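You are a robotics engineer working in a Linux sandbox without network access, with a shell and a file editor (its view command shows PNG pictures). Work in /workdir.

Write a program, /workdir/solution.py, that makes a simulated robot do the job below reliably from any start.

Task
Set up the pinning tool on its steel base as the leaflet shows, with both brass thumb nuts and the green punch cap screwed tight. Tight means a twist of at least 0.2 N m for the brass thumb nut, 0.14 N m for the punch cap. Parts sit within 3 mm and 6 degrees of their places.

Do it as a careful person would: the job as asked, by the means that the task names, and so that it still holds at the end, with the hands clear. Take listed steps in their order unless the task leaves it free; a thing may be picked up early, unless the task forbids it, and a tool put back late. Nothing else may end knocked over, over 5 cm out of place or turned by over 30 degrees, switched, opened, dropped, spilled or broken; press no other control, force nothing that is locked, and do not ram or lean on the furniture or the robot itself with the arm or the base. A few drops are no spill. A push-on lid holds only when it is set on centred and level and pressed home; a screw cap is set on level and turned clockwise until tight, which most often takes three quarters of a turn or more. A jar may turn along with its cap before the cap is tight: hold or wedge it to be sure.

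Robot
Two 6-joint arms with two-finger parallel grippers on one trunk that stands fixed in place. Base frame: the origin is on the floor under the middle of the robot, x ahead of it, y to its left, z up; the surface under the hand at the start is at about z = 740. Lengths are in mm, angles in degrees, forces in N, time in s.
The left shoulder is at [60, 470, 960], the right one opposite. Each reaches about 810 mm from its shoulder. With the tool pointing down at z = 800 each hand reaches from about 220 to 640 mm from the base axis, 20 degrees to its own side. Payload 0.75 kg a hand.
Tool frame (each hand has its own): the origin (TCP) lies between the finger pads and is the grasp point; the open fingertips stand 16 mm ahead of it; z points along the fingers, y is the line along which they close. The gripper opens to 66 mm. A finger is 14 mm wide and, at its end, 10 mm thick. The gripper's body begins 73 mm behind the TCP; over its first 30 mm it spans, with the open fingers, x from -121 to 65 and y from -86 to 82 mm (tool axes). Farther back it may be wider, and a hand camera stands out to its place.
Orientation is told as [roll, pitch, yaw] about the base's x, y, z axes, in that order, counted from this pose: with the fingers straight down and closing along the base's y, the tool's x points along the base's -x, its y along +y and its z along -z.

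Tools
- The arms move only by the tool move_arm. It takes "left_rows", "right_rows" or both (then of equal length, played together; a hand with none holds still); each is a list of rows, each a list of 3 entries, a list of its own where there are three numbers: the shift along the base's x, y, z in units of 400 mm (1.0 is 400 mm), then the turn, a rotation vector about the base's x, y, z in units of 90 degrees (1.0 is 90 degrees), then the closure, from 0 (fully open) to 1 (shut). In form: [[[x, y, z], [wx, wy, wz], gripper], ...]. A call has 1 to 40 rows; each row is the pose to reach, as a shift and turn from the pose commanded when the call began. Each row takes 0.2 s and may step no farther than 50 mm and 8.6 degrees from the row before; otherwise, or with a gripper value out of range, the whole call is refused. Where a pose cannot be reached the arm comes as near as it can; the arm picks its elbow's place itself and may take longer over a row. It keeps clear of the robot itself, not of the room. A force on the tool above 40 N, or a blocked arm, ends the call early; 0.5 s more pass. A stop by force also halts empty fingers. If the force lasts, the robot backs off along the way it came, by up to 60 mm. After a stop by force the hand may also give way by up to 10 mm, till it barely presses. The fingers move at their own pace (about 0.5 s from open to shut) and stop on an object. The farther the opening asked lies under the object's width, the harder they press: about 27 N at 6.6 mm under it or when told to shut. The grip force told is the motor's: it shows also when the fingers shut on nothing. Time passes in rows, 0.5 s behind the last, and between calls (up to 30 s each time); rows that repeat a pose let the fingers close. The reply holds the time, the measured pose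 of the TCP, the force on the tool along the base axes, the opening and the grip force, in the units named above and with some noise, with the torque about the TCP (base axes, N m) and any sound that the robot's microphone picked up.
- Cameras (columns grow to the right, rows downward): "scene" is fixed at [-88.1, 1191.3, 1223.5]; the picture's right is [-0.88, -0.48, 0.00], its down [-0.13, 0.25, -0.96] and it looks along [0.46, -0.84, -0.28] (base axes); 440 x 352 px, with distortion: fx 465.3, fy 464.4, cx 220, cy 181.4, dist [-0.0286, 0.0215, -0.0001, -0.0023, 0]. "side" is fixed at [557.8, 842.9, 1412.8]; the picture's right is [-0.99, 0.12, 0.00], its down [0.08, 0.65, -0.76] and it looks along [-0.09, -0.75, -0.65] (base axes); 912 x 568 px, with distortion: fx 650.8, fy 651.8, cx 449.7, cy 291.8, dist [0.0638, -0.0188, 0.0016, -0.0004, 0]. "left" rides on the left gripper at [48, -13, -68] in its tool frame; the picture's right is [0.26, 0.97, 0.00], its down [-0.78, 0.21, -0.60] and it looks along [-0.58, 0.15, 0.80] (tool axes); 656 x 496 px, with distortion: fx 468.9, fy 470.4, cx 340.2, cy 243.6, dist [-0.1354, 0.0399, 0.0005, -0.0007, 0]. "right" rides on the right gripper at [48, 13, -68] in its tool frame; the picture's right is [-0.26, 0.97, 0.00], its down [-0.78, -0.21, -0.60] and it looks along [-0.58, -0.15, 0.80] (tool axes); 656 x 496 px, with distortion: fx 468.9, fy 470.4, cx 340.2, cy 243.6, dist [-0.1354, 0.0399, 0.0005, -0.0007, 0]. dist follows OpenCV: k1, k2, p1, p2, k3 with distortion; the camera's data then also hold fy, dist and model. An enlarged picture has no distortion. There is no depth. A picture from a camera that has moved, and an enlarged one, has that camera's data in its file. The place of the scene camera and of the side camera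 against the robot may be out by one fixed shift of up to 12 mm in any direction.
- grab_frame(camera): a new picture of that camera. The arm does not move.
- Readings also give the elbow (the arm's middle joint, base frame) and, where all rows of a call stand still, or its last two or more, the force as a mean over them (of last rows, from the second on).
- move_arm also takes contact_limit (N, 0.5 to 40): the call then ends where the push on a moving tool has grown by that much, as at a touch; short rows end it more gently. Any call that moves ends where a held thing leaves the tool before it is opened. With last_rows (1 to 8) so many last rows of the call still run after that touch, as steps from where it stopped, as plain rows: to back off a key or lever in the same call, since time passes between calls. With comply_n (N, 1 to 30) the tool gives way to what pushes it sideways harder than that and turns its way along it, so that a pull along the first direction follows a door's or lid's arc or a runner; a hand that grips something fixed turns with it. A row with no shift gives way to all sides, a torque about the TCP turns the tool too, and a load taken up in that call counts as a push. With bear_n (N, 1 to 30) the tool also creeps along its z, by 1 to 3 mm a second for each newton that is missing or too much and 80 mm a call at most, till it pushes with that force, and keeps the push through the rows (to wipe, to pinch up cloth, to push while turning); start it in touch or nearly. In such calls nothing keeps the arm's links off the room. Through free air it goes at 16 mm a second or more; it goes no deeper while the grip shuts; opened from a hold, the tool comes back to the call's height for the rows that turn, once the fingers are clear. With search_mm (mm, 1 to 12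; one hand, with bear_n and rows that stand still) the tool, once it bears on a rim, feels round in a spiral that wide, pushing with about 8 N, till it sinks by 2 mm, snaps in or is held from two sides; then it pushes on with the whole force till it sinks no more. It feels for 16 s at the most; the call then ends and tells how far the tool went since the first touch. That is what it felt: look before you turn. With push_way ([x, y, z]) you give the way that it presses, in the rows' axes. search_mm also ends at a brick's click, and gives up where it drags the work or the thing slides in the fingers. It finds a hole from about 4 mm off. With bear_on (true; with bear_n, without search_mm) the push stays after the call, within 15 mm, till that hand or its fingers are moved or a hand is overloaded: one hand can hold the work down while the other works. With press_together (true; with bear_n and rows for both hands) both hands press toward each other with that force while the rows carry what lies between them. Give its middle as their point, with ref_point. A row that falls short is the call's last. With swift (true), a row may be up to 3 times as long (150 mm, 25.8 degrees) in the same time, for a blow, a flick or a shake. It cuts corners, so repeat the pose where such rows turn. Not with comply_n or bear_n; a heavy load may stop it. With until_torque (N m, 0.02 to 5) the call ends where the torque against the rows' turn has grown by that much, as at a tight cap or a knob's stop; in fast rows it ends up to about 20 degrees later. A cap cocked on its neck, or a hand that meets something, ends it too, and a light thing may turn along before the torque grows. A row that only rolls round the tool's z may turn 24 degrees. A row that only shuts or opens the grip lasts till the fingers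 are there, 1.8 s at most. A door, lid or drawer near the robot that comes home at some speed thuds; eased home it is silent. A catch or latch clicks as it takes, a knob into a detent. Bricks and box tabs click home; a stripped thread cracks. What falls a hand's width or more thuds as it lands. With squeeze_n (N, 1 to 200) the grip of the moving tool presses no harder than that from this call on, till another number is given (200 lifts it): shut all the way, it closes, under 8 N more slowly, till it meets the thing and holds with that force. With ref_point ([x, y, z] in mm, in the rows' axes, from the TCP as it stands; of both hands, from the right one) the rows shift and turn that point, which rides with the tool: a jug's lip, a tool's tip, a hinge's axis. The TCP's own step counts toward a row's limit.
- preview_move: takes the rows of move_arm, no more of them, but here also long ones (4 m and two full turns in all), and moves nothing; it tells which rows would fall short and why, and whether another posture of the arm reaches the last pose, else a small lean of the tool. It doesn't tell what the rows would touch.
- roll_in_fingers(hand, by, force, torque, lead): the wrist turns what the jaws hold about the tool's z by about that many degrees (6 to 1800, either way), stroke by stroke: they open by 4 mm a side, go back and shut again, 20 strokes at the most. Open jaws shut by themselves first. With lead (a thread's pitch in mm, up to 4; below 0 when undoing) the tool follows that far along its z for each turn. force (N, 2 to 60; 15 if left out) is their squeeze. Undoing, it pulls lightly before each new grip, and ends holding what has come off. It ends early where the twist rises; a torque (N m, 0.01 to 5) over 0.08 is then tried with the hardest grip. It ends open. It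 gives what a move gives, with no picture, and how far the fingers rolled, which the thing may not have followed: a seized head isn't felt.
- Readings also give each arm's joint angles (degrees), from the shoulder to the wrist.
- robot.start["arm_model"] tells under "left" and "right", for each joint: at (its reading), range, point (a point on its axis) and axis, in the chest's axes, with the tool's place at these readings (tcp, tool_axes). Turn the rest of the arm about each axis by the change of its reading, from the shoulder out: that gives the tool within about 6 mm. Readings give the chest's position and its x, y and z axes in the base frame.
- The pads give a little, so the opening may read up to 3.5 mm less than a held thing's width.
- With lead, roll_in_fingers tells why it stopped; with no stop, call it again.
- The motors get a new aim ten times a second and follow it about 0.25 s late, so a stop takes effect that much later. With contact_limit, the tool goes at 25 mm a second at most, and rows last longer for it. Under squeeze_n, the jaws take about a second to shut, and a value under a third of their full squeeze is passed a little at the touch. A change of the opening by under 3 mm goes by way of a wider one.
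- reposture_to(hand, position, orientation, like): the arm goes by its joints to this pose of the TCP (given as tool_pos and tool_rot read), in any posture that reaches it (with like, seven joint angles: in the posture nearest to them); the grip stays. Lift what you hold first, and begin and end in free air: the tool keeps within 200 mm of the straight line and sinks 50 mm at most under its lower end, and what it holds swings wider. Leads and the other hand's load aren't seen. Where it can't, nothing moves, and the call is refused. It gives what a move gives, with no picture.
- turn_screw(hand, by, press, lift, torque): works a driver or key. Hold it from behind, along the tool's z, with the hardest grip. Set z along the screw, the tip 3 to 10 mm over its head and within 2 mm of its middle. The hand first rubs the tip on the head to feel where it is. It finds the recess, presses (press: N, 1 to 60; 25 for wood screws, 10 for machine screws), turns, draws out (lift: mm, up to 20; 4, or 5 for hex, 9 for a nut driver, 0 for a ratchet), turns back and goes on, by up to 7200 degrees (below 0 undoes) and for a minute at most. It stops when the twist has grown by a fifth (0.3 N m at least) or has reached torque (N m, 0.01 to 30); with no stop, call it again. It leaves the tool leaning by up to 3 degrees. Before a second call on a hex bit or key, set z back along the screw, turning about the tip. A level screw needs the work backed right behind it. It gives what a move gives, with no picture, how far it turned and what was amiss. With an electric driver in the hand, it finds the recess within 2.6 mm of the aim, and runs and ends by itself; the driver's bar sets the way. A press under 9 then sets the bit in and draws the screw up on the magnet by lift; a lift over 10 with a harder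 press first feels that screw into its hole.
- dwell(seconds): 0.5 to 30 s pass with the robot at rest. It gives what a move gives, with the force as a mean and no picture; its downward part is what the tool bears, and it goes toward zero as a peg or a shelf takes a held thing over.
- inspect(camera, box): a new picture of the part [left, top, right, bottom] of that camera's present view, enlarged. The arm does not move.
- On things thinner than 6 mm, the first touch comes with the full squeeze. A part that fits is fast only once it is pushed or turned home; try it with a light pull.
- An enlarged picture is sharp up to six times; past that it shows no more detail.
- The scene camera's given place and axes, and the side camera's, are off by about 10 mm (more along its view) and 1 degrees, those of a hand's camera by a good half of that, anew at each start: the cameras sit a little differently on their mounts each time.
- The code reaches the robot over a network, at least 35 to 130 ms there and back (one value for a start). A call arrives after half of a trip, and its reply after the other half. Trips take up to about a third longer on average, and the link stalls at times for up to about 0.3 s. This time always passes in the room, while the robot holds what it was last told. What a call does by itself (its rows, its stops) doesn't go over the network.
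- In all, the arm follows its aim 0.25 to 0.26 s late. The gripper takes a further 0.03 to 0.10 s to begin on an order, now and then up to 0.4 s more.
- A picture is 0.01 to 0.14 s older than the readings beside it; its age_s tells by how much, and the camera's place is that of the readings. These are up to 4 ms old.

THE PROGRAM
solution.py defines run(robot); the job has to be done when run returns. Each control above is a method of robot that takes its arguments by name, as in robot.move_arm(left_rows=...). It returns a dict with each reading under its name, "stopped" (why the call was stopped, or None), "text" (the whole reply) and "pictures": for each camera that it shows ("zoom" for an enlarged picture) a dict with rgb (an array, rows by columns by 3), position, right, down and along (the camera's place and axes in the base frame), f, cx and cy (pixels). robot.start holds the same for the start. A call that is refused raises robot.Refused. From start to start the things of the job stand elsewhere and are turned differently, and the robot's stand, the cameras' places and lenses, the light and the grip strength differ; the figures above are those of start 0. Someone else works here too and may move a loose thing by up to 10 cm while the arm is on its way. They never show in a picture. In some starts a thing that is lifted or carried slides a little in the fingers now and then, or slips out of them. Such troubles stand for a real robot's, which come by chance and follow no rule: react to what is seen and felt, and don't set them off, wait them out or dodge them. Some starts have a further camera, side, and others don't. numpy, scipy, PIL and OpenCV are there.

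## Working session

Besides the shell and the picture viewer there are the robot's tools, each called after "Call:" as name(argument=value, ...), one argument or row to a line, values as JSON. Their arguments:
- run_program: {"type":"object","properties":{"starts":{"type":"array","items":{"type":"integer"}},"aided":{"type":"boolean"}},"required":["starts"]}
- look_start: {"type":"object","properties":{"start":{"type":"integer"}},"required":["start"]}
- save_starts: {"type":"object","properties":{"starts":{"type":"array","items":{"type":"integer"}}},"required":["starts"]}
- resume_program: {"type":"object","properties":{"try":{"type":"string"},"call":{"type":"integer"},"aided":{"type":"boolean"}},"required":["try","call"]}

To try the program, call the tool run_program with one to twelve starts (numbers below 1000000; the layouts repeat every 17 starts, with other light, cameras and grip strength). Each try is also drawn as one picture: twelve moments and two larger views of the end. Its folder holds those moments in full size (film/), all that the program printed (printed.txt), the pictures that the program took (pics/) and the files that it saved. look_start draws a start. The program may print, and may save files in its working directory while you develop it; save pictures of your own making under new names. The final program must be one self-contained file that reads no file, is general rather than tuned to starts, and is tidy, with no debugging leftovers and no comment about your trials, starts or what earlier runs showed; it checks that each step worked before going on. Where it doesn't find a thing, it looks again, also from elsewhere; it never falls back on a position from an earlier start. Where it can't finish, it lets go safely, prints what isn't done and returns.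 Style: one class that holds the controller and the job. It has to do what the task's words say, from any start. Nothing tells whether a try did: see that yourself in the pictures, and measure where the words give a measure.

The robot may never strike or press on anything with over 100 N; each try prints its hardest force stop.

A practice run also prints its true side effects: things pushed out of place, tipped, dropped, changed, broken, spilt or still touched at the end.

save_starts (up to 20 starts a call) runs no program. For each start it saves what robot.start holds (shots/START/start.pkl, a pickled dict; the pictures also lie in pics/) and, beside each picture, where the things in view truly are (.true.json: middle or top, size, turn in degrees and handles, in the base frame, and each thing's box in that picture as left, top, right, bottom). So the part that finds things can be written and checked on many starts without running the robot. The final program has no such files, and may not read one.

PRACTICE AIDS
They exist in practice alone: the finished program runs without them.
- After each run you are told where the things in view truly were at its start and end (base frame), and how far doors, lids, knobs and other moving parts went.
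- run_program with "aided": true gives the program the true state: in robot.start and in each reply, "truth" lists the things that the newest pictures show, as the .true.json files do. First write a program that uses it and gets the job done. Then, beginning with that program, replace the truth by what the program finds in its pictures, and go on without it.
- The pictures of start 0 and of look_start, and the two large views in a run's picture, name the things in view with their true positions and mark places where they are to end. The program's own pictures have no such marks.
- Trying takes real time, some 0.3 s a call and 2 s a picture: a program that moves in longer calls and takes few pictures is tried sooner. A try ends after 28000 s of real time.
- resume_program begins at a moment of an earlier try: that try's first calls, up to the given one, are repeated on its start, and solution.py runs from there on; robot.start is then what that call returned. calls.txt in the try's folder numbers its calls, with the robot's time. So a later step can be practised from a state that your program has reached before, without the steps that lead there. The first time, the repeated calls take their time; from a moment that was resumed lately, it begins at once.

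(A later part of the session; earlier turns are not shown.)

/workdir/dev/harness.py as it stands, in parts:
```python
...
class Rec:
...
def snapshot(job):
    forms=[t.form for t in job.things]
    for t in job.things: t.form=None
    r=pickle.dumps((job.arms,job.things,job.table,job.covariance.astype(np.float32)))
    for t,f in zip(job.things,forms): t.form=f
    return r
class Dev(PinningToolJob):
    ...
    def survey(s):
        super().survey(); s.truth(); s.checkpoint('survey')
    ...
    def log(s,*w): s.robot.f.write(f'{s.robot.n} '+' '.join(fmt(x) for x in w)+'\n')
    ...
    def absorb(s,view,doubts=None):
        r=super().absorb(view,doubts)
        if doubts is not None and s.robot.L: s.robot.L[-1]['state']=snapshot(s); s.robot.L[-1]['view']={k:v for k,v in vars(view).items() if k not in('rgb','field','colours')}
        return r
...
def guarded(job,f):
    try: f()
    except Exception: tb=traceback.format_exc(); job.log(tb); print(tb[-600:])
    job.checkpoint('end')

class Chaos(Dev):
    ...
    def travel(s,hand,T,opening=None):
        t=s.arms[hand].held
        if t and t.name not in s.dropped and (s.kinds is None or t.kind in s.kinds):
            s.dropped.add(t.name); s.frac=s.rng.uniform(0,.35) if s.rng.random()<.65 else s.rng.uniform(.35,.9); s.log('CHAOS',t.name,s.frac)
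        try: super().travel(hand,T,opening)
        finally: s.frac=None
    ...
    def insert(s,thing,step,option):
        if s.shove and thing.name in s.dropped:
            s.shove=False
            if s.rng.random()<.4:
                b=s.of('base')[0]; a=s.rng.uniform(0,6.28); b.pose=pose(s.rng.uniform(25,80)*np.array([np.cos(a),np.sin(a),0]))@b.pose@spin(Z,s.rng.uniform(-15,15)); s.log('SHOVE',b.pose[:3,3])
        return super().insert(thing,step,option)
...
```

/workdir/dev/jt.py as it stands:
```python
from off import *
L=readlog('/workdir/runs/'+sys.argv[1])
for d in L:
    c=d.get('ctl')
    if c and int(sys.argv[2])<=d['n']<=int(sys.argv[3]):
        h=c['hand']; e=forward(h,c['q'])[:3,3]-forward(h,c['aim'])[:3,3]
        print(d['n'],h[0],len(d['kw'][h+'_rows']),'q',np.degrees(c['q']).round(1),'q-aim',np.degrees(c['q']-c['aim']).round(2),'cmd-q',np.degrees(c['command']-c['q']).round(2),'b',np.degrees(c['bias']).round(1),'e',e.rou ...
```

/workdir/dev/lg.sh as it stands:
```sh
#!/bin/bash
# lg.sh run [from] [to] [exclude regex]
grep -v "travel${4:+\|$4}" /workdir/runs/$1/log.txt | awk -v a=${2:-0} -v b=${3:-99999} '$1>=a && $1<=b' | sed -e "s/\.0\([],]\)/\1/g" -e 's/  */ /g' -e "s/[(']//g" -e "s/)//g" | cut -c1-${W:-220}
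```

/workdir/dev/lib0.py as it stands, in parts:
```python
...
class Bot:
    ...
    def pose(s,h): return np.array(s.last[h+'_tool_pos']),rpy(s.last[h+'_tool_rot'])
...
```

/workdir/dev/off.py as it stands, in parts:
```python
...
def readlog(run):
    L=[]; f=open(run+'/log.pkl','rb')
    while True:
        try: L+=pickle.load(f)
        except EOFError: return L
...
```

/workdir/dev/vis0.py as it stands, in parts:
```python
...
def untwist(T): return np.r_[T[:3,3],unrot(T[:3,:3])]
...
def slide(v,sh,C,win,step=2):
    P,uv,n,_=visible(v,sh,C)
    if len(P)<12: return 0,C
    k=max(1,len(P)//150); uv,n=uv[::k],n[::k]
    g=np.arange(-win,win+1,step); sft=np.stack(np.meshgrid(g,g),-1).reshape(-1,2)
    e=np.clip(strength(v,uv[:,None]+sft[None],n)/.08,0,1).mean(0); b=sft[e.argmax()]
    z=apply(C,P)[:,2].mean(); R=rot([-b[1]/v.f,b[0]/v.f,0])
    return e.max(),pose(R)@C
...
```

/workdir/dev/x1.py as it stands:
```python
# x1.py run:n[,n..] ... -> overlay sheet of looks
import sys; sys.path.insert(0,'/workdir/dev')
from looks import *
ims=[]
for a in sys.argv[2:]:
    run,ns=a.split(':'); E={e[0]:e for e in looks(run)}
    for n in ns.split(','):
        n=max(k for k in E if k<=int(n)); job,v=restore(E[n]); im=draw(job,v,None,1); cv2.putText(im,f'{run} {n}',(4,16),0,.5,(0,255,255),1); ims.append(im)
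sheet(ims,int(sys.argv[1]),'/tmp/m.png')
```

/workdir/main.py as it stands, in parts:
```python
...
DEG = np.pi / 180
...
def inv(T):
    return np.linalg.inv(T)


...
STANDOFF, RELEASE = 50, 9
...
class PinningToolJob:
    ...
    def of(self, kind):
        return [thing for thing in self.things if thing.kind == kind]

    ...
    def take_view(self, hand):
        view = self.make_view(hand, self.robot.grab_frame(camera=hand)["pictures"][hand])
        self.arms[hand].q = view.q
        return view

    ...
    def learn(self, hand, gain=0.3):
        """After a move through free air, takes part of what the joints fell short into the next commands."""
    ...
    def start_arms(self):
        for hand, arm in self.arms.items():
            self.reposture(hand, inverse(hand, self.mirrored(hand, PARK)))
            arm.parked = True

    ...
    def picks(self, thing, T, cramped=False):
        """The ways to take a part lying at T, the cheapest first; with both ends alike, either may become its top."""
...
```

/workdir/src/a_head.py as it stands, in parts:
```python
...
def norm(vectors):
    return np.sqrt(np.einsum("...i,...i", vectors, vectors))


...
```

```bash
cd /workdir; cat dev/v1.py; cat > solution.py <<'E'
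import sys; sys.path.insert(0,'/workdir/dev')
from harness import *
def run(robot):
    job=Dev(Rec(robot))
    def f():
        job.start_arms(); job.survey()
        for t in job.of('cap')+job.of('spring')+job.of('punch'):
            P=job.picks(t,t.pose); done=[]
            for o in P[:40]:
                T=t.pose@o.flip@o.grip
                if any(norm(untwist(inv(T)@U)[3:])<22*DEG for U in done) or len(done)>=(3 if t.kind!='punch' else 1): continue
                done.append(T); job.log('PROBE',t.name,o.hand)
                try:
                    job.travel(o.hand,T@pose(-STANDOFF*Z),o.opening)
                    for back in (50,25,3):
                        job.slide(o.hand,T@pose(-back*Z)); job.learn(o.hand)
                        keep=t.pose; t.pose=None; v=job.take_view(o.hand); job.absorb(v,{}); t.pose=keep
                        job.robot.L[-1]['state']=snapshot(job); job.log('SHOT',t.name,back)
                    job.slide(o.hand,T@pose(-50*Z))
                except Trouble as e: job.log('TROUBLE',e)
    guarded(job,f)
E
```

```text
# shape refinement: python v1.py kind
import sys; sys.path.insert(0,'/workdir/dev')
from looks import *
cv2.setNumThreads(1)
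FAM={
'cap':(lambda p: shape(turned=[(0,0,[(p[0],0),(p[1],p[2]),(p[3],p[4]),(p[5],p[4]),(p[5],35-p[6]),(p[5]-p[6],35)])]),[15.9,15.8,21.9,14.3,23.4,7.2,1.1]),
'nut':(lambda p: shape(turned=[(0,0,[(p[0],0),(p[0],p[1]),(p[2],p[1]),(p[2],15-p[3]),(p[2]-p[4],15)])],holes=through([(0,0,p[5])],15)),[8,5.2,13.8,1.4,.8,4.4]),
'punch':(lambda p: shape(turned=[(0,0,[(p[0],0),(p[0],p[1]),(p[2],p[3]),(p[2],p[4]),(p[5],p[4]),(p[5],44-p[6]),(p[5]-p[6],44)])]),[2,4.9,3.9,7.8,34,7.4,.8]),
'pillar':(lambda p: shape(turned=[(0,0,[(p[0]-p[1],0),(p[0],p[2]),(p[0],85-p[2]),(p[0]-p[1],85)])]),[6,1.5,1.5]),
'bush':(lambda p: shape(turned=[(0,0,[(p[0]-p[1],0),(p[0],p[1]),(p[0],24-p[1]),(p[0]-p[1],24)])],holes=through([(0,0,p[2])],24)),[8,1,3]),
'bar':(lambda p: shape([(0,0,164,44,0,14)],[(0,-8,[(p[0],14),(p[0],p[1]-p[2]),(p[0]-p[2],p[1])])],through(both_sides(68,0,p[3]),14)+[(0,-8,p[4],p[1],1)],[[(23,.7,14),(42.7,.7,14),(34,-17.4,14),(23,.7,14)]],step=2.5),[10,24,.6,7,5.3]),
'spring':(lambda p: shape(turned=[(0,0,[(p[0],0),(p[0],40)])],holes=through([(0,0,p[1])],40)),[10.9,6.75]),
}
def collect(kind,runs,most=14):
    D=[]
    for run in runs:
        for e in looks(run):
            job,v=restore(e)
            for t in job.of(kind):
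                if t.pose is None or t.holder: continue
                if t.placed:
                    z=(inv(job.of('base')[0].pose)@t.pose)[2,3]
                    if kind=='nut':
                        tr=[x for x in e[2]['truth'] if NAME.get(x['name'])=='nut' and norm(x['centre'][:2]-t.pose[:2,3])<8]
                        if not tr or tr[0]['foot_top_z'][0]!=781: continue
                        t.pose[2,3]+=41-z
                C,r=job.expect(v,t)
                if C[2,3]>170: continue
                cov=own_axes(t.pose)@spread(1.2,.1,.2,2)@own_axes(t.pose).T; res=job.sight(v,t,C,cov)
                if res and res.score>.3 and res.share>.4: v.colours=None; D.append((job,v,t,res.pose,cov,job.cover(v,[t])))
    return D[::max(1,len(D)//most)]
def scores(form,D):
    return np.array([(lambda r: r.score if r else 0)(fit(v,form,C,cov,cv)) for job,v,t,C,cov,cv in D])
if __name__=='__main__':
    kind=sys.argv[1]; D=collect(kind,sys.argv[2:]); f,p=FAM[kind]; p=np.array(p,float)
    print(kind,len(D),'now',scores(SHAPES[kind],D)); best=scores(f(p),D).mean()
    for st in(.6,.3,.15):
        for _ in range(2):
            for i in range(len(p)):
                for sg in(1,-1):
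                    q=p.copy(); q[i]+=sg*st
                    if q[i]<=.05: continue
                    s=scores(f(q),D).mean()
                    if s>best+.001: best,p=s,q; break
    print(p,best,scores(f(p),D))
```

Call:
run_program(
  starts=[8,14],
  aided=true,
)

```text
start 8: the program ran to its end; ended at 172 s after 116 calls; force stops 0; side effects: none; picture: runs/026_start8/film.png
truly, at the start (base frame, mm): tool base middle [386.0, 78.0, 768.0], turned -18.0 degrees; nest block middle [339.0, -87.0, 746.0], turned 57.0 degrees; anvil bush middle [379.0, 206.0, 752.0], turned 51.0 degrees; strap clamp middle [526.0, 61.0, 744.0], turned -180.0 degrees; guide pillar middle [526.0, 368.0, 788.0], turned -90.0 degrees; die spring middle [410.0, 345.0, 760.0], turned -32.0 degrees; strap clamp middle [380.0, -189.0, 744.0], turned -124.0 degrees; guide pillar middle [526.0, 252.0, 788.0], turned -90.0 degrees; die spring middle [463.0, 336.0, 760.0], turned 147.0 degrees; top bar middle [496.0, -184.0, 752.0], turned -108.0 degrees; punch middle [337.0, 337.0, 746.0], turned -82.0 degrees; brass thumb nut middle [307.0, 195.0, 747.0], turned -157.0 degrees; brass thumb nut middle [438.0, 226.0, 747.0], turned -74.0 degrees; punch cap middle [378.0, 268.0, 757.0], turned 179.0 degrees; yellow plug middle [305.0, -309.0, 746.0], turned 0.0 degrees; blue plug middle [340.0, -321.0, 746.0], turned 0.0 degrees
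truly, at the end (base frame, mm): tool base middle [386.0, 78.0, 768.0], turned -18.0 degrees; nest block middle [339.0, -87.0, 746.0], turned 57.0 degrees; anvil bush middle [379.0, 206.0, 752.0], turned 51.0 degrees; strap clamp middle [526.0, 61.0, 744.0], turned -180.0 degrees; guide pillar middle [526.0, 368.0, 788.0], turned -90.0 degrees; die spring middle [410.0, 345.0, 760.0], turned -32.0 degrees; strap clamp middle [380.0, -189.0, 744.0], turned -124.0 degrees; guide pillar middle [526.0, 252.0, 788.0], turned -90.0 degrees; die spring middle [422.0, 405.0, 750.0], turned -147.0 degrees; top bar middle [496.0, -184.0, 752.0], turned -108.0 degrees; punch middle [337.0, 337.0, 746.0], turned -82.0 degrees; brass thumb nut middle [307.0, 195.0, 747.0], turned -157.0 degrees; brass thumb nut middle [438.0, 226.0, 747.0], turned -74.0 degrees; punch cap middle [378.0, 268.0, 757.0], turned 179.0 degrees; red plug middle [375.0, -333.0, 746.0], turned 0.0 degrees; blue plug middle [340.0, -321.0, 746.0], turned 0.0 degrees

start 14: the program ran to its end; ended at 181 s after 116 calls; force stops 0; side effects: none; picture: runs/026_start14/film.png
truly, at the start (base frame, mm): tool base middle [433.0, -40.0, 768.0], turned -100.0 degrees; nest block middle [584.0, -3.0, 746.0], turned -8.0 degrees; anvil bush middle [493.0, 101.0, 752.0], turned 145.0 degrees; strap clamp middle [335.0, -191.0, 744.0], turned -93.0 degrees; guide pillar middle [576.0, 268.0, 788.0], turned -90.0 degrees; die spring middle [430.0, 287.0, 760.0], turned 144.0 degrees; strap clamp middle [408.0, -228.0, 744.0], turned 109.0 degrees; guide pillar middle [576.0, 152.0, 788.0], turned -90.0 degrees; die spring middle [358.0, 97.0, 760.0], turned 21.0 degrees; top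 bar middle [583.0, -295.0, 752.0], turned 103.0 degrees; punch middle [378.0, 183.0, 746.0], turned 97.0 degrees; brass thumb nut middle [542.0, 71.0, 747.0], turned 9.0 degrees; brass thumb nut middle [596.0, -86.0, 747.0], turned -79.0 degrees; punch cap middle [477.0, 182.0, 757.0], turned 127.0 degrees; blue plug middle [390.0, -421.0, 746.0], turned 0.0 degrees; yellow plug middle [355.0, -409.0, 746.0], turned 0.0 degrees
truly, at the end (base frame, mm): tool base middle [433.0, -40.0, 768.0], turned -100.0 degrees; nest block middle [584.0, -3.0, 746.0], turned -8.0 degrees; anvil bush middle [493.0, 101.0, 752.0], turned 145.0 degrees; strap clamp middle [335.0, -191.0, 744.0], turned -93.0 degrees; guide pillar middle [576.0, 268.0, 788.0], turned -90.0 degrees; die spring middle [430.0, 287.0, 760.0], turned 144.0 degrees; strap clamp middle [408.0, -228.0, 744.0], turned 109.0 degrees; guide pillar middle [576.0, 152.0, 788.0], turned -90.0 degrees; die spring middle [358.0, 97.0, 760.0], turned 21.0 degrees; top bar middle [583.0, -295.0, 752.0], turned 103.0 degrees; punch middle [378.0, 183.0, 746.0], turned 97.0 degrees; brass thumb nut middle [542.0, 71.0, 747.0], turned 9.0 degrees; brass thumb nut middle [596.0, -86.0, 747.0], turned -79.0 degrees; punch cap middle [477.0, 182.0, 757.0], turned 127.0 degrees; yellow plug middle [355.0, -409.0, 746.0], turned 0.0 degrees; blue plug middle [390.0, -421.0, 746.0], turned 0.0 degrees
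truly, parts that move: brown mailer right inner wall turns from 90 (shut) to 0 (open) degrees: 0 at the start, 0 to 0 on the way, 0 at the end
```

```bash
cd /workdir; dev/lg.sh 026_start8 35 120 "TRUTH" | cut -c1-120 | tr '\n' ';' | cut -c1-1800; cd dev; python3 - <<'E'
from off import *
for d in readlog('/workdir/runs/026_start8'):
    if d['name']=='grab_frame' and d['n']>35: print(d['n'],[(t['centre'],t['tilt']) for t in d.get('truth',[]) if t['name']=='die spring'],end='\n')
E
```

```text
35 mount 0.94;35 find rack [521.63 307.82] 0.85 0.96 6;35 find nest [334.04 -88.15] 0.81 0.82 6;35 find spring [406.9 343.43] 0.90 0.87 3;35 find spring [460.13 334.85] 0.90 0.75 5;35 find cap [373.99 266.08] 0.88 0.85 4;35 find bush [375.56 204.77] 0.86 0.91 5;35 find clamp [521.56 59.62] 0.86 0.85 6;35 find clamp [ 374.58 -189.4 ] 0.85 0.82 5;35 find nut [303.37 194.23] 0.82 0.98 4;35 find nut [434.46 224.58] 0.82 0.56 5;35 find punch [355.86 339.37] 0.81 0.69 2;35 survey [] [array[-0.06, -0.04, 0.13, -0.5 , 0.73, 1.59], array[ 0.2 , 0.16, -0.37, -1.05, 2.44, 0.18]];35 CHECKPOINT survey t 59.60 cpu 18.89 MB 270;35 PROBE cap left;39 SHOT cap 50;41 SHOT cap 25;43 SHOT cap 3;44 PROBE cap left;47 SHOT cap 50;49 SHOT cap 25;51 SHOT cap 3;52 PROBE cap left;55 SHOT cap 50;57 SHOT cap 25;59 SHOT cap 3;60 PROBE spring 1 left;63 SHOT spring 1 50;65 SHOT spring 1 25;67 SHOT spring 1 3;68 PROBE spring 1 left;71 SHOT spring 1 50;73 SHOT spring 1 25;75 SHOT spring 1 3;76 PROBE spring 1 left;79 SHOT spring 1 50;81 SHOT spring 1 25;83 SHOT spring 1 3;84 PROBE spring 2 left;87 SHOT spring 2 50;89 SHOT spring 2 25;91 SHOT spring 2 3;92 PROBE spring 2 left;95 SHOT spring 2 50;97 SHOT spring 2 25;99 SHOT spring 2 3;100 PROBE spring 2 left;103 SHOT spring 2 50;105 SHOT spring 2 25;107 SHOT spring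 2 3;108 PROBE punch left;111 SHOT punch 50;113 SHOT punch 25;115 SHOT punch 3;116 CHECKPOINT end t 171.50 cpu 26.22 MB 270;
39 [([410.0, 345.0, 760.0], 0), ([463.0, 336.0, 760.0], 0)]
41 [([410.0, 345.0, 760.0], 0), ([463.0, 336.0, 760.0], 0)]
43 [([410.0, 345.0, 760.0], 0), ([463.0, 336.0, 760.0], 0)]
47 [([410.0, 345.0, 760.0], 0), ([463.0, 336.0, 760.0], 0)]
49 [([410.0, 345.0, 760.0], 0), ([463.0, 336.0, 760.0], 0)]
51 [([410.0, 345.0, 760.0], 0), ([463.0, 336.0, 760.0], 0)]
55 [([410.0, 345.0, 760.0], 0), ([463.0, 336.0, 760.0], 0)]
57 [([410.0, 345.0, 760.0], 0), ([463.0, 336.0, 760.0], 0)]
59 [([410.0, 345.0, 760.0], 0), ([463.0, 336.0, 760.0], 0)]
63 [([410.0, 345.0, 760.0], 0), ([463.0, 336.0, 760.0], 0)]
65 [([410.0, 345.0, 760.0], 0), ([463.0, 336.0, 760.0], 0)]
67 [([410.0, 345.0, 760.0], 0), ([463.0, 336.0, 760.0], 0)]
71 [([410.0, 345.0, 760.0], 0), ([463.0, 336.0, 760.0], 0)]
73 [([410.0, 345.0, 760.0], 0), ([463.0, 336.0, 760.0], 0)]
75 [([410.0, 345.0, 760.0], 0), ([463.0, 336.0, 760.0], 0)]
79 [([410.0, 345.0, 760.0], 0), ([463.0, 336.0, 760.0], 0)]
81 [([410.0, 345.0, 760.0], 0), ([463.0, 336.0, 760.0], 0)]
83 [([410.0, 345.0, 760.0], 0), ([463.0, 336.0, 760.0], 0)]
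87 [([410.0, 345.0, 760.0], 0), ([422.0, 405.0, 750.0], 90)]
89 [([410.0, 345.0, 760.0], 0), ([422.0, 405.0, 750.0], 90)]
91 [([410.0, 345.0, 760.0], 0), ([422.0, 405.0, 750.0], 90)]
95 [([410.0, 345.0, 760.0], 0), ([422.0, 405.0, 750.0], 90)]
97 [([410.0, 345.0, 760.0], 0), ([422.0, 405.0, 750.0], 90)]
99 [([410.0, 345.0, 760.0], 0), ([422.0, 405.0, 750.0], 90)]
103 [([410.0, 345.0, 760.0], 0), ([422.0, 405.0, 750.0], 90)]
105 [([410.0, 345.0, 760.0], 0), ([422.0, 405.0, 750.0], 90)]
107 [([410.0, 345.0, 760.0], 0), ([422.0, 405.0, 750.0], 90)]
111 [([410.0, 345.0, 760.0], 0), ([422.0, 405.0, 750.0], 90)]
113 [([410.0, 345.0, 760.0], 0), ([422.0, 405.0, 750.0], 90)]
115 [([410.0, 345.0, 760.0], 0), ([422.0, 405.0, 750.0], 90)]
```

```bash
cd /workdir/dev; python3 x1.py 3 026_start8:79,83,87 && python3 jt.py 026_start8 82 87 | cut -c1-200; grep "^8[3-7] travel" ../runs/026_start8/log.txt
```

```text
82 l 2 q [-24.7  18.9 130.5  35.5  13.9 -59.2] q-aim [-0.06 -0.07 -0.12 -0.07  0.18 -0.14] cmd-q [ 0.33 -0.23 -0.78  0.26 -0.26 -0.19] b [-0.  -0.1 -0.2  0.1  0.  -0. ] e [ 0.6 -0.3  0.8] z 779.4 F [-
84 l 9 q [-25.9   9.  132.9  25.   20.5 -48.9] q-aim [-0.03 -0.16  0.05  0.08 -0.15  0.1 ] cmd-q [-0.24 -1.39 -0.06  0.02  0.13  0.21] b [ 0.  -0.1 -0.1  0.2 -0.   0. ] e [ 0.4 -0.5  1. ] z 824.2 F [1
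85 l 6 q [-18.6  25.7 101.4   0.8  51.8 -20.3] q-aim [-0.03 -0.24  0.21  0.22 -0.26 -0.09] cmd-q [ 0.31 -0.17 -1.11 -0.13  0.28  0.4 ] b [ 0.  -0.1 -0.1  0.2 -0.   0. ] e [0.2 0.4 1. ] z 824.3 F [-2.6
86 l 1 q [-18.6  25.9 101.    0.7  52.2 -20.2] q-aim [-0.01  0.02 -0.13  0.09  0.09  0.02] cmd-q [ 0.3  -0.36 -0.84 -0.06  0.    0.32] b [ 0.  -0.  -0.2  0.1  0.   0. ] e [0.5 0.1 0.4] z 823.7 F [-2.6
84 travel left [460.55 334.43 822.62] 0 0 7.10
```

View /tmp/m.png

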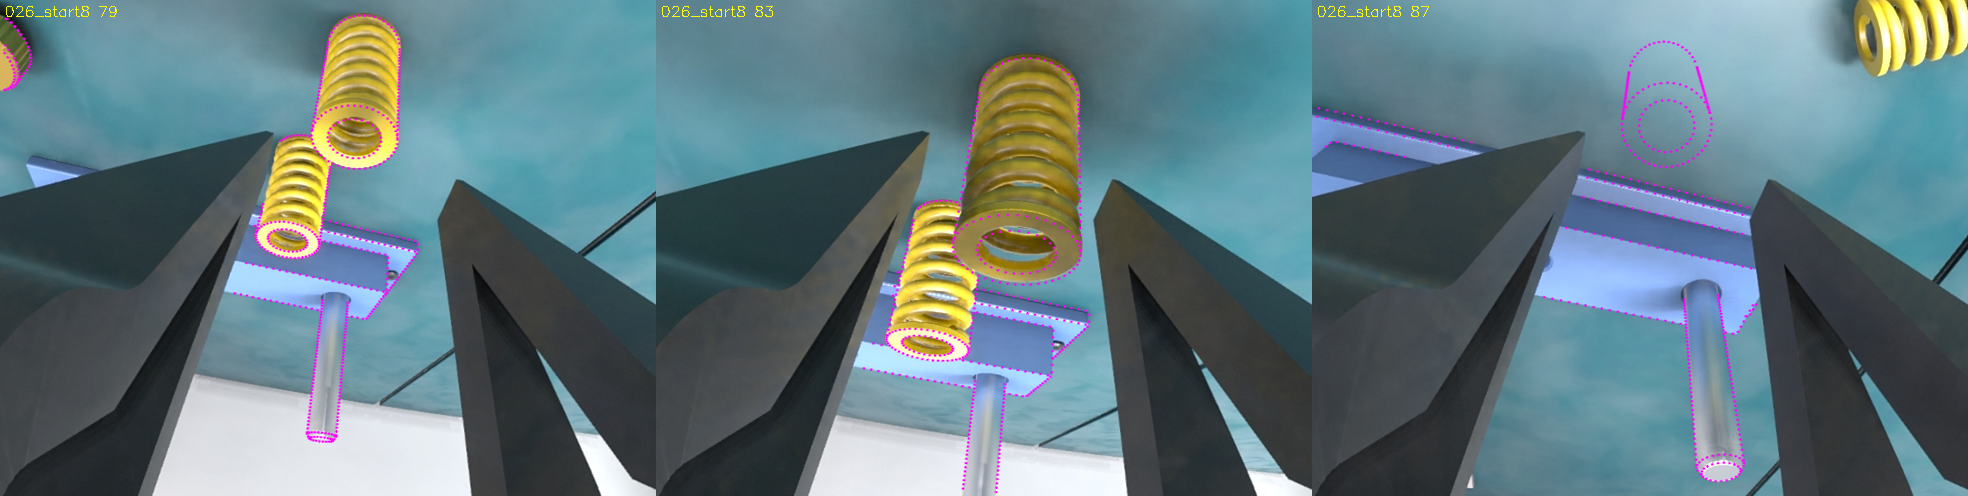

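```bash
cd /workdir; ls; wc -l src/*.py main.py; ls dev
```

```text
__pycache__
dev
main.py
pics
runs
shots
solution.py
src
start0
v
   147 src/a_head.py
   170 src/b_shapes.py
   206 src/c_pictures.py
   313 src/d_job.py
   301 src/e_find.py
   231 src/f_move.py
   178 src/g_plan.py
   420 src/h_work.py
  1966 main.py
  3932 total
__pycache__
a1.py
a2.py
a3.py
a4.py
a5.py
a6.py
a7.py
attrs.py
b1.py
basefit.pkl
basefit10.pkl
basefit9.pkl
build.py
cal.pkl
chaos.py
ck.py
e1.py
e2.py
e3.py
e4.py
e5.py
ed.py
fitkin.py
fresh.py
geo.py
harness.py
held.py
jt.py
jumps.py
kin.py
layouts.py
lg.sh
lib0.py
looks.py
mont.py
off.py
plot.py
sag.py
sag2.py
sag3.py
stat.py
sum.sh
t1.py
t10.py
t11.py
t2.py
t3.py
t4.py
t5.py
t6.py
t7.py
t8.py
t9.py
tr.py
u1.py
u10.py
u11.py
u2.py
u3.py
u4.py
u5.py
u6.py
u7.py
u8.py
u9.py
v1.py
vis0.py
w1.py
w2.py
x1.py
x2.py
y1.py
z1.py
z2.py
z3.py
z4.py
z5.py
z6.py
```

```bash
cd /workdir; cat src/a_head.py src/b_shapes.py
```

```text
"""Sets up the pinning tool on its base, guided by the two hand cameras.

Known shapes are fitted to the edges in the pictures. One Kalman filter holds the pose of
every thing together with the errors of the joints and of the camera mounts. Each part is
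picked up, measured in the fingers, brought over its place, felt in and checked.
Lengths are in mm; angles are in radians unless a name or a comment says degrees.
"""
from contextlib import contextmanager, suppress
from itertools import product
from types import SimpleNamespace as Record

import cv2
import numpy as np

DEG = np.pi / 180
HANDS = ("left", "right")
X, Y, Z = np.eye(3)

# ---------------------------------------------------------------- rigid motions


def rot(vector):
    return cv2.Rodrigues(np.array(vector, float))[0]


def unrot(matrix):
    return cv2.Rodrigues(np.ascontiguousarray(matrix))[0].ravel()


def pose(position=(0, 0, 0), turn=(0, 0, 0)):
    T = np.eye(4)
    T[:3, :3], T[:3, 3] = rot(turn), position
    return T


def spin(axis, degrees):
    return pose(turn=axis * degrees * DEG)


def twist(six):
    return pose(six[:3], six[3:])


def untwist(T):
    return np.r_[T[:3, 3], unrot(T[:3, :3])]


def inv(T):
    return np.linalg.inv(T)


def apply(T, points):
    return points @ np.swapaxes(T[..., :3, :3], -1, -2) + T[..., None, :3, 3]


def adjoint(T):
    R = T[:3, :3]
    return np.block([[R, np.cross(T[:3, 3], R.T).T], [np.zeros((3, 3)), R]])


def spread(shift, rise, tilt, turn):
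    """Covariance of a pose: sideways, along z, tilt and turn about z (degrees)."""
    return np.diag(np.square([shift, shift, rise, tilt * DEG, tilt * DEG, turn * DEG]))


def own_axes(T):
    """Turns a twist told along the world's axes into one along the pose's own."""
    return np.kron(np.eye(2), T[:3, :3].T)


def middle_of(form, T):
    return apply(T, form.middle[None])[0]


def raised(T, height):
    return pose(height * Z) @ T


def norm(vectors):
    return np.sqrt(np.einsum("...i,...i", vectors, vectors))


# ---------------------------------------------------------------- the arms

SHOULDER = {"left": np.array([60.0, 470.0, 960.0]), "right": np.array([60.0, -470.0, 960.0])}
UPPER_ARM, FOREARM, WRIST = np.array([59.55, 0, 300]), 300.0, 199.74
JOINT_AXES = (Z, Y, Y, Z, Y, Z)
JOINT_LOW = np.radians([-110, -60, 29, -100, 12, -170])
JOINT_HIGH = np.radians([110, 68.5, 165, 100, 121, 170])
JOINT_STOP = np.radians([174, 69.9, 177, 174, 125.5, 174.5])
SLACK = np.radians([0.28, 0.65, 0.45, 0.06, 0.06, 0.3])
SAG = np.array([0, 10, 5.3, 0, 1, 0])
STIFFNESS = np.array([250, 250, 227, 57, 57, 57]) * 1000.0
WANDER = 0.08 * DEG
OPEN = 66.0
DOWN = np.diag([-1.0, 1, -1, 1])


def chain(hand, q):
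    """The tool's pose, and a point on and the direction of each joint's axis."""
    T, points, axes = pose(SHOULDER[hand]), [], []
    for angle, axis, link in zip(q, JOINT_AXES, (0 * Z, 0 * Z, UPPER_ARM, FOREARM * Z, 0 * Z, 0 * Z)):
        T = T @ pose(link, axis * angle)
        points.append(T[:3, 3])
        axes.append(T[:3, :3] @ axis)
    return T @ pose(WRIST * Z), np.array(points), np.array(axes)


def forward(hand, q):
    return chain(hand, q)[0]


def inverse(hand, T):
    """Joint angles for one tool pose or a stack of them; out of reach gives a straight arm."""
    R = T[..., :3, :3]
    wrist = T[..., :3, 3] - WRIST * R[..., 2] - SHOULDER[hand]
    upper, kink = norm(UPPER_ARM), np.arctan2(UPPER_ARM[0], UPPER_ARM[2])
    waist = np.arctan2(wrist[..., 1], wrist[..., 0])
    bend = np.arccos(np.clip((norm(wrist) ** 2 - upper**2 - FOREARM**2) / (2 * upper * FOREARM), -1, 1))
    lean = np.arctan2(norm(wrist[..., :2]), wrist[..., 2])
    lean = lean - np.arctan2(FOREARM * np.sin(bend), upper + FOREARM * np.cos(bend))
    cw, sw, cp, sp = np.cos(waist), np.sin(waist), np.cos(lean + bend), np.sin(lean + bend)
    axes = np.array([[cw * cp, sw * cp, -sp], [-sw, cw, 0 * cw], [cw * sp, sw * sp, cp]])
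    M = np.moveaxis(axes, (0, 1), (-2, -1)) @ R
    return np.stack([waist, lean - kink, bend + kink, np.arctan2(M[..., 1, 2], M[..., 0, 2]),
                     np.arccos(np.clip(M[..., 2, 2], -1, 1)), np.arctan2(M[..., 2, 1], -M[..., 2, 0])], -1)


def within_limits(q, beyond=0):
    return ((q > JOINT_LOW - beyond) & (q < JOINT_HIGH + beyond)).all(-1)


def hand_balls(hand, opening):
    """The hand as balls (x, y, z, radius) in the tool's frame; the first twelve are the fingertips."""
    finger = ((10, 2.5, 5, 5), (4, 4, 5, 5), (-3, 6, 6, 6), (-13, 8, 10, 8), (-25, 11, 13, 10), (-40, 13, 17, 14),
              (-60, 13, 17, 16))
    return np.array([(a * x, b * (opening / 2 + y), z, r) for z, x, y, r in finger for a in (-1, 1) for b in (-1, 1)]
                    + [(x, y, -89, 18) for x in (-24, 17) for y in range(-70, 71, 28)]
                    + [(51, -13 if hand == "left" else 13, -85, 19), (-60, 0, -118, 30), (-95, 0, -118, 30)]
                    + [(0, 0, z, 40) for z in (-130, -165, -200)], float)


def pointing_down(position, yaw, lean=0):
    """Tool pose with the camera on the side opposite to the direction yaw (degrees)."""
    return pose(position) @ spin(Z, yaw) @ spin(Y, -lean) @ DOWN


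# ---------------------------------------------------------------- shapes


def shape(boxes=(), turned=(), holes=(), lines=(), step=1.5):
    """Edges and solids of a thing.

    boxes: (x, y, length, width, bottom, top); turned: (x, y, [(radius, z), ...]) from the
    bottom up; holes: (x, y, radius, z, 1 on top or -1 below); lines: polylines facing up.
    An edge point is (place, its stretch of the edge, the normals of its two faces).
    """
    edges, flanks, solids = [], [], []

    def line(a, b, first, second):
        count = max(2, round(norm(b - a) / step))
        edges.extend([*(a + (b - a) * (i + 0.5) / count), *((b - a) / count), *first, *second] for i in range(count))

    def circle(x, y, radius, z, first, second):
        count = max(16, round(2 * np.pi * radius / step))
        for angle in np.arange(count) * 2 * np.pi / count:
            out = np.array([np.cos(angle), np.sin(angle), 0])
            edges.append([*([x, y, z] + radius * out), *(np.cross(Z, out) * 2 * np.pi * radius / count),
                          *(first[0] * out + first[1] * Z), *(second[0] * out + second[1] * Z)])

    for x, y, length, width, bottom, top in boxes:
        middle, half = np.array([x, y, (bottom + top) / 2]), np.array([length, width, top - bottom]) / 2
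        solids.append([0, *middle, *half])
        for along, u, v in ((X, Y, Z), (Y, Z, X), (Z, X, Y)):
            for a, b in ((u, v), (u, -v), (-u, v), (-u, -v)):
                line(middle + half * (a + b - along), middle + half * (a + b + along), a, b)
    for x, y, profile in turned:
        points = np.array([(0, profile[0][1]), *profile, (0, profile[-1][1])], float)
        runs = np.diff(points, axis=0)
        normals = np.c_[runs[:, 1], -runs[:, 0]] / norm(runs)[:, None]
        for i in range(1, len(runs)):
            circle(x, y, *points[i], normals[i - 1], normals[i])
            if runs[i, 1] > 0:
                radius, count = min(points[i:i + 2, 0]), max(1, round(runs[i, 1] / step))
                solids.append([1, x, y, points[i:i + 2, 1].mean(), radius, radius, runs[i, 1] / 2])
                flanks.extend([x, y, *(points[i] + runs[i] * (k + 0.5) / count), *(runs[i] / count)]
                              for k in range(count))
    for x, y, radius, z, up in holes:
        circle(x, y, radius, z, (0, up), (0, up))
    for polyline in lines:
        for a, b in zip(polyline, polyline[1:]):
            line(np.array(a, float), np.array(b, float), Z, Z)
    edges, solids = np.array(edges), np.array(solids)
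    low, high = edges[:, :3].min(0), edges[:, :3].max(0)
    return Record(edges=edges, flanks=np.reshape(flanks, (-1, 6)), solids=solids, round=not boxes,
                  middle=(low + high) / 2, size=high - low, radius=norm(edges[:, :3] - (low + high) / 2).max())


def both_sides(x, *rest):
    return [(-x, *rest), (x, *rest)]


def through(holes, thickness):
    return [(*hole, z, up) for hole in holes for z, up in ((0, -1), (thickness, 1))]


SHAPES = {
    "base": shape([(0, 0, 176, 92, 0, 20), *both_sides(75, -22, 14, 24, 20, 32)],
                  both_sides(56, -22, [(3.9, 20), (3.9, 54.3), (2.9, 56)])
                  + both_sides(22, -18, [(4, 20), (4, 27.7), (2.2, 29.7)]),
                  both_sides(68, 22, 7.2, 20, 1), step=3),
    "rack": shape([(0, 0, 180, 48, 0, 6), (0, 0, 156, 32, 6, 26)], holes=[(0, 0, 4.5, 26, 1)], step=3),
    "leaflet": shape([(0, 163, 420, 326, -110, 0)], step=50),
    "nest": shape([(0, 0, 84, 58, 0, 12)], holes=through([*both_sides(22, -15, 5.2), (0, 17, 9.2)], 12), step=2),
    "bush": shape(turned=[(0, 0, [(7, 0), (8, 1), (8, 23), (7, 24)])], holes=through([(0, 0, 2.85)], 24)),
    "clamp": shape([(0, 0, 44, 20, 0, 9)], holes=through([(0, 0, 5.4)], 9)),
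    "nut": shape(turned=[(0, 0, [(8, 0), (8, 5.5), (13.7, 5.5), (13.7, 13.6), (12.9, 15)])],
                 holes=through([(0, 0, 4.4)], 15)),
    "pillar": shape(turned=[(0, 0, [(4.9, 0), (6, 1.6), (6, 83.4), (4.9, 85)])]),
    "spring": shape(turned=[(0, 0, [(10.9, 0), (10.9, 40)])], holes=through([(0, 0, 6.75)], 40)),
    "bar": shape([(0, 0, 164, 44, 0, 14)], [(0, -8, [(11, 14), (11, 23), (10, 24)])],
                 through(both_sides(68, 0, 7), 14) + [(0, -8, 5.3, 24, 1)],
                 [[(23, 0.7, 14), (42.7, 0.7, 14), (34, -17.4, 14), (23, 0.7, 14)]], step=2.5),
    "punch": shape(turned=[(0, 0, [(1.8, 0), (1.8, 4.9), (3.95, 7.8), (3.95, 34), (7.4, 34), (7.4, 44)])]),
    "cap": shape(turned=[(0, 0, [(16, 0), (15.75, 21.7), (14.4, 23.4), (7.2, 23.4), (7.2, 34), (6.25, 35)])]),
}
# The robot's deck and the feet of its arms, with the room that it keeps round them.
BODY = Record(pose=np.eye(4), holder=None, form=shape(
    [(35, 0, 306, 1300, 700, 848)], [(60, y, [(116, 848), (116, 913)]) for y in (-470, 470)], step=200))


def finger_corners(width, side):
    """The four corners at a finger's tip and the four 38 mm behind them, in the tool's frame."""
    sections = ((16.1, 8.3, -1.85, -0.07, 1.52), (-22, 15.2, -16.3, 4.08, 19.53))
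    return np.array([[(x, side * (width / 2 + y), z)
                      for x, y in ((front, inner), (front, outer), (back, outer), (back, inner))]
                     for z, front, back, inner, outer in sections])


def finger_outline(width, hand):
    """The fingers' outline as their own camera sees it, in the form of a shape."""
    rows = []
    for side in (-1, 1):
        tip, root = finger_corners(width, side)
        lines = [(tip[1], root[1], 20), (tip[0], tip[1], 2)]
        if width > 45 or (side > 0) == (hand == "left"):
            lines += [(tip[3], root[3], 20), (tip[0], tip[3], 6)]
        rows += [[*(a + (b - a) * (i + 0.5) / count), *((b - a) / count), *X, *X]
                 for a, b, count in lines for i in range(count)]
    return Record(edges=np.array(rows), flanks=np.zeros((0, 6)), solids=np.zeros((0, 7)), middle=0 * Z)


def behind_fingers(width, eye, points, margin=0.8):
    """Which of the points (tool frame) the fingers hide from the eye."""
    covered = np.zeros(len(points), bool)
    for side in (-1, 1):
        root = np.array([[(x, side * (width / 2 + y), z) for x, y in ((r, inner), (r, 60), (-r, 60), (-r, inner))]
                         for z, r, inner in ((-22, 16, 4.2), (-50, 24, 7))])
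        for tip, base in (finger_corners(width, side), root):
            normals = np.vstack([np.cross(base - tip, np.roll(base, 1, 0) - base), Z, Z])
            anchors = np.vstack([tip, tip[0], base[0]])
            normals *= np.sign(((anchors - (tip + base).mean(0) / 2) * normals).sum(1))[:, None] / norm(normals)[:, None]
            gap, rate = ((anchors - eye) * normals).sum(1) + margin, (points - eye) @ normals.T + 1e-9
            enter = np.where(rate < 0, gap / rate, 0).max(1)
            covered |= enter < np.minimum(np.where(rate > 0, gap / rate, 1).min(1), 1)
    return covered


def hidden(solids, eye, points, margin=-0.25):
    """Which of the points the boxes and upright cylinders hide from the eye."""
    ray = (points - eye)[:, None] + 1e-9
    start, half, is_round = eye - solids[:, 1:4], solids[:, 4:] + margin, solids[:, 0] > 0
    a, b = (-half - start) / ray, (half - start) / ray
    near, far = np.minimum(a, b), np.maximum(a, b)
    square, cross = (ray[..., :2] ** 2).sum(-1), (ray[..., :2] * start[:, :2]).sum(-1)
    root = np.sqrt(np.maximum(cross**2 - square * ((start[:, :2] ** 2).sum(1) - half[:, 0] ** 2), 0))
    enter = np.maximum(near[..., 2], np.where(is_round, (-cross - root) / square, near[..., :2].max(-1)))
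    leave = np.minimum(far[..., 2], np.where(is_round, (root - cross) / square, far[..., :2].min(-1)))
    return ((enter < leave) & (leave > 0) & (enter < 1)).any(1)


def distance(solids, points):
    """Signed distance from each point to the nearest of the solids."""
    nearest = np.inf
    for is_round, *middle, length, width, height in solids:
        x, y, z = np.moveaxis(np.abs(points - middle), -1, 0)
        beyond = np.array([np.hypot(x, y) - length, z - height] if is_round else [x - length, y - width, z - height])
        outside = np.sqrt(np.square(np.maximum(beyond, 0)).sum(0))
        nearest = np.minimum(nearest, outside + np.minimum(beyond.max(0), 0))
    return nearest


def part_balls(form):
    """A part as balls (x, y, z, radius): its edges, thinned out."""
    points = np.vstack([form.edges[:, :3], form.flanks[:, [0, 1, 3]]])
    points = points[np.unique(np.round(points / 12), axis=0, return_index=True)[1]]
    return np.c_[points, np.full(len(points), 3.0)]


def outline(form, eye):
    """Points of the edges and of the silhouette seen from the eye, and their stretches; blunt edges count less."""
    edges = form.edges
    sight = (eye - edges[:, :3]) / norm(eye - edges[:, :3])[:, None]
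    faces = np.array([(sight * edges[:, 6:9]).sum(1), (sight * edges[:, 9:]).sum(1)]) > 0.03
    faint = faces.all(0) & (np.abs((edges[:, 6:9] * edges[:, 9:]).sum(1) - 0.74) < 0.24)
    edges = np.c_[edges[:, :3], edges[:, 3:6] * np.where(faint, 0.3, 1)[:, None]][faces.any(0)]
    x, y, radius, z, widen, rise = form.flanks.T
    cosine = (radius + widen / rise * (eye[2] - z)) / (np.hypot(eye[0] - x, eye[1] - y) + 1e-9)
    for side in (-1, 1):
        angle = np.arctan2(eye[1] - y, eye[0] - x) + side * np.arccos(np.clip(cosine, -1, 1))
        c, s = np.cos(angle), np.sin(angle)
        flank = np.c_[x + radius * c, y + radius * s, z, widen * c, widen * s, rise]
        edges = np.vstack([edges, flank[np.abs(cosine) < 0.95]])
    edges = edges[~hidden(form.solids, eye, edges[:, :3])]
    return edges[:, :3], edges[:, 3:]
```

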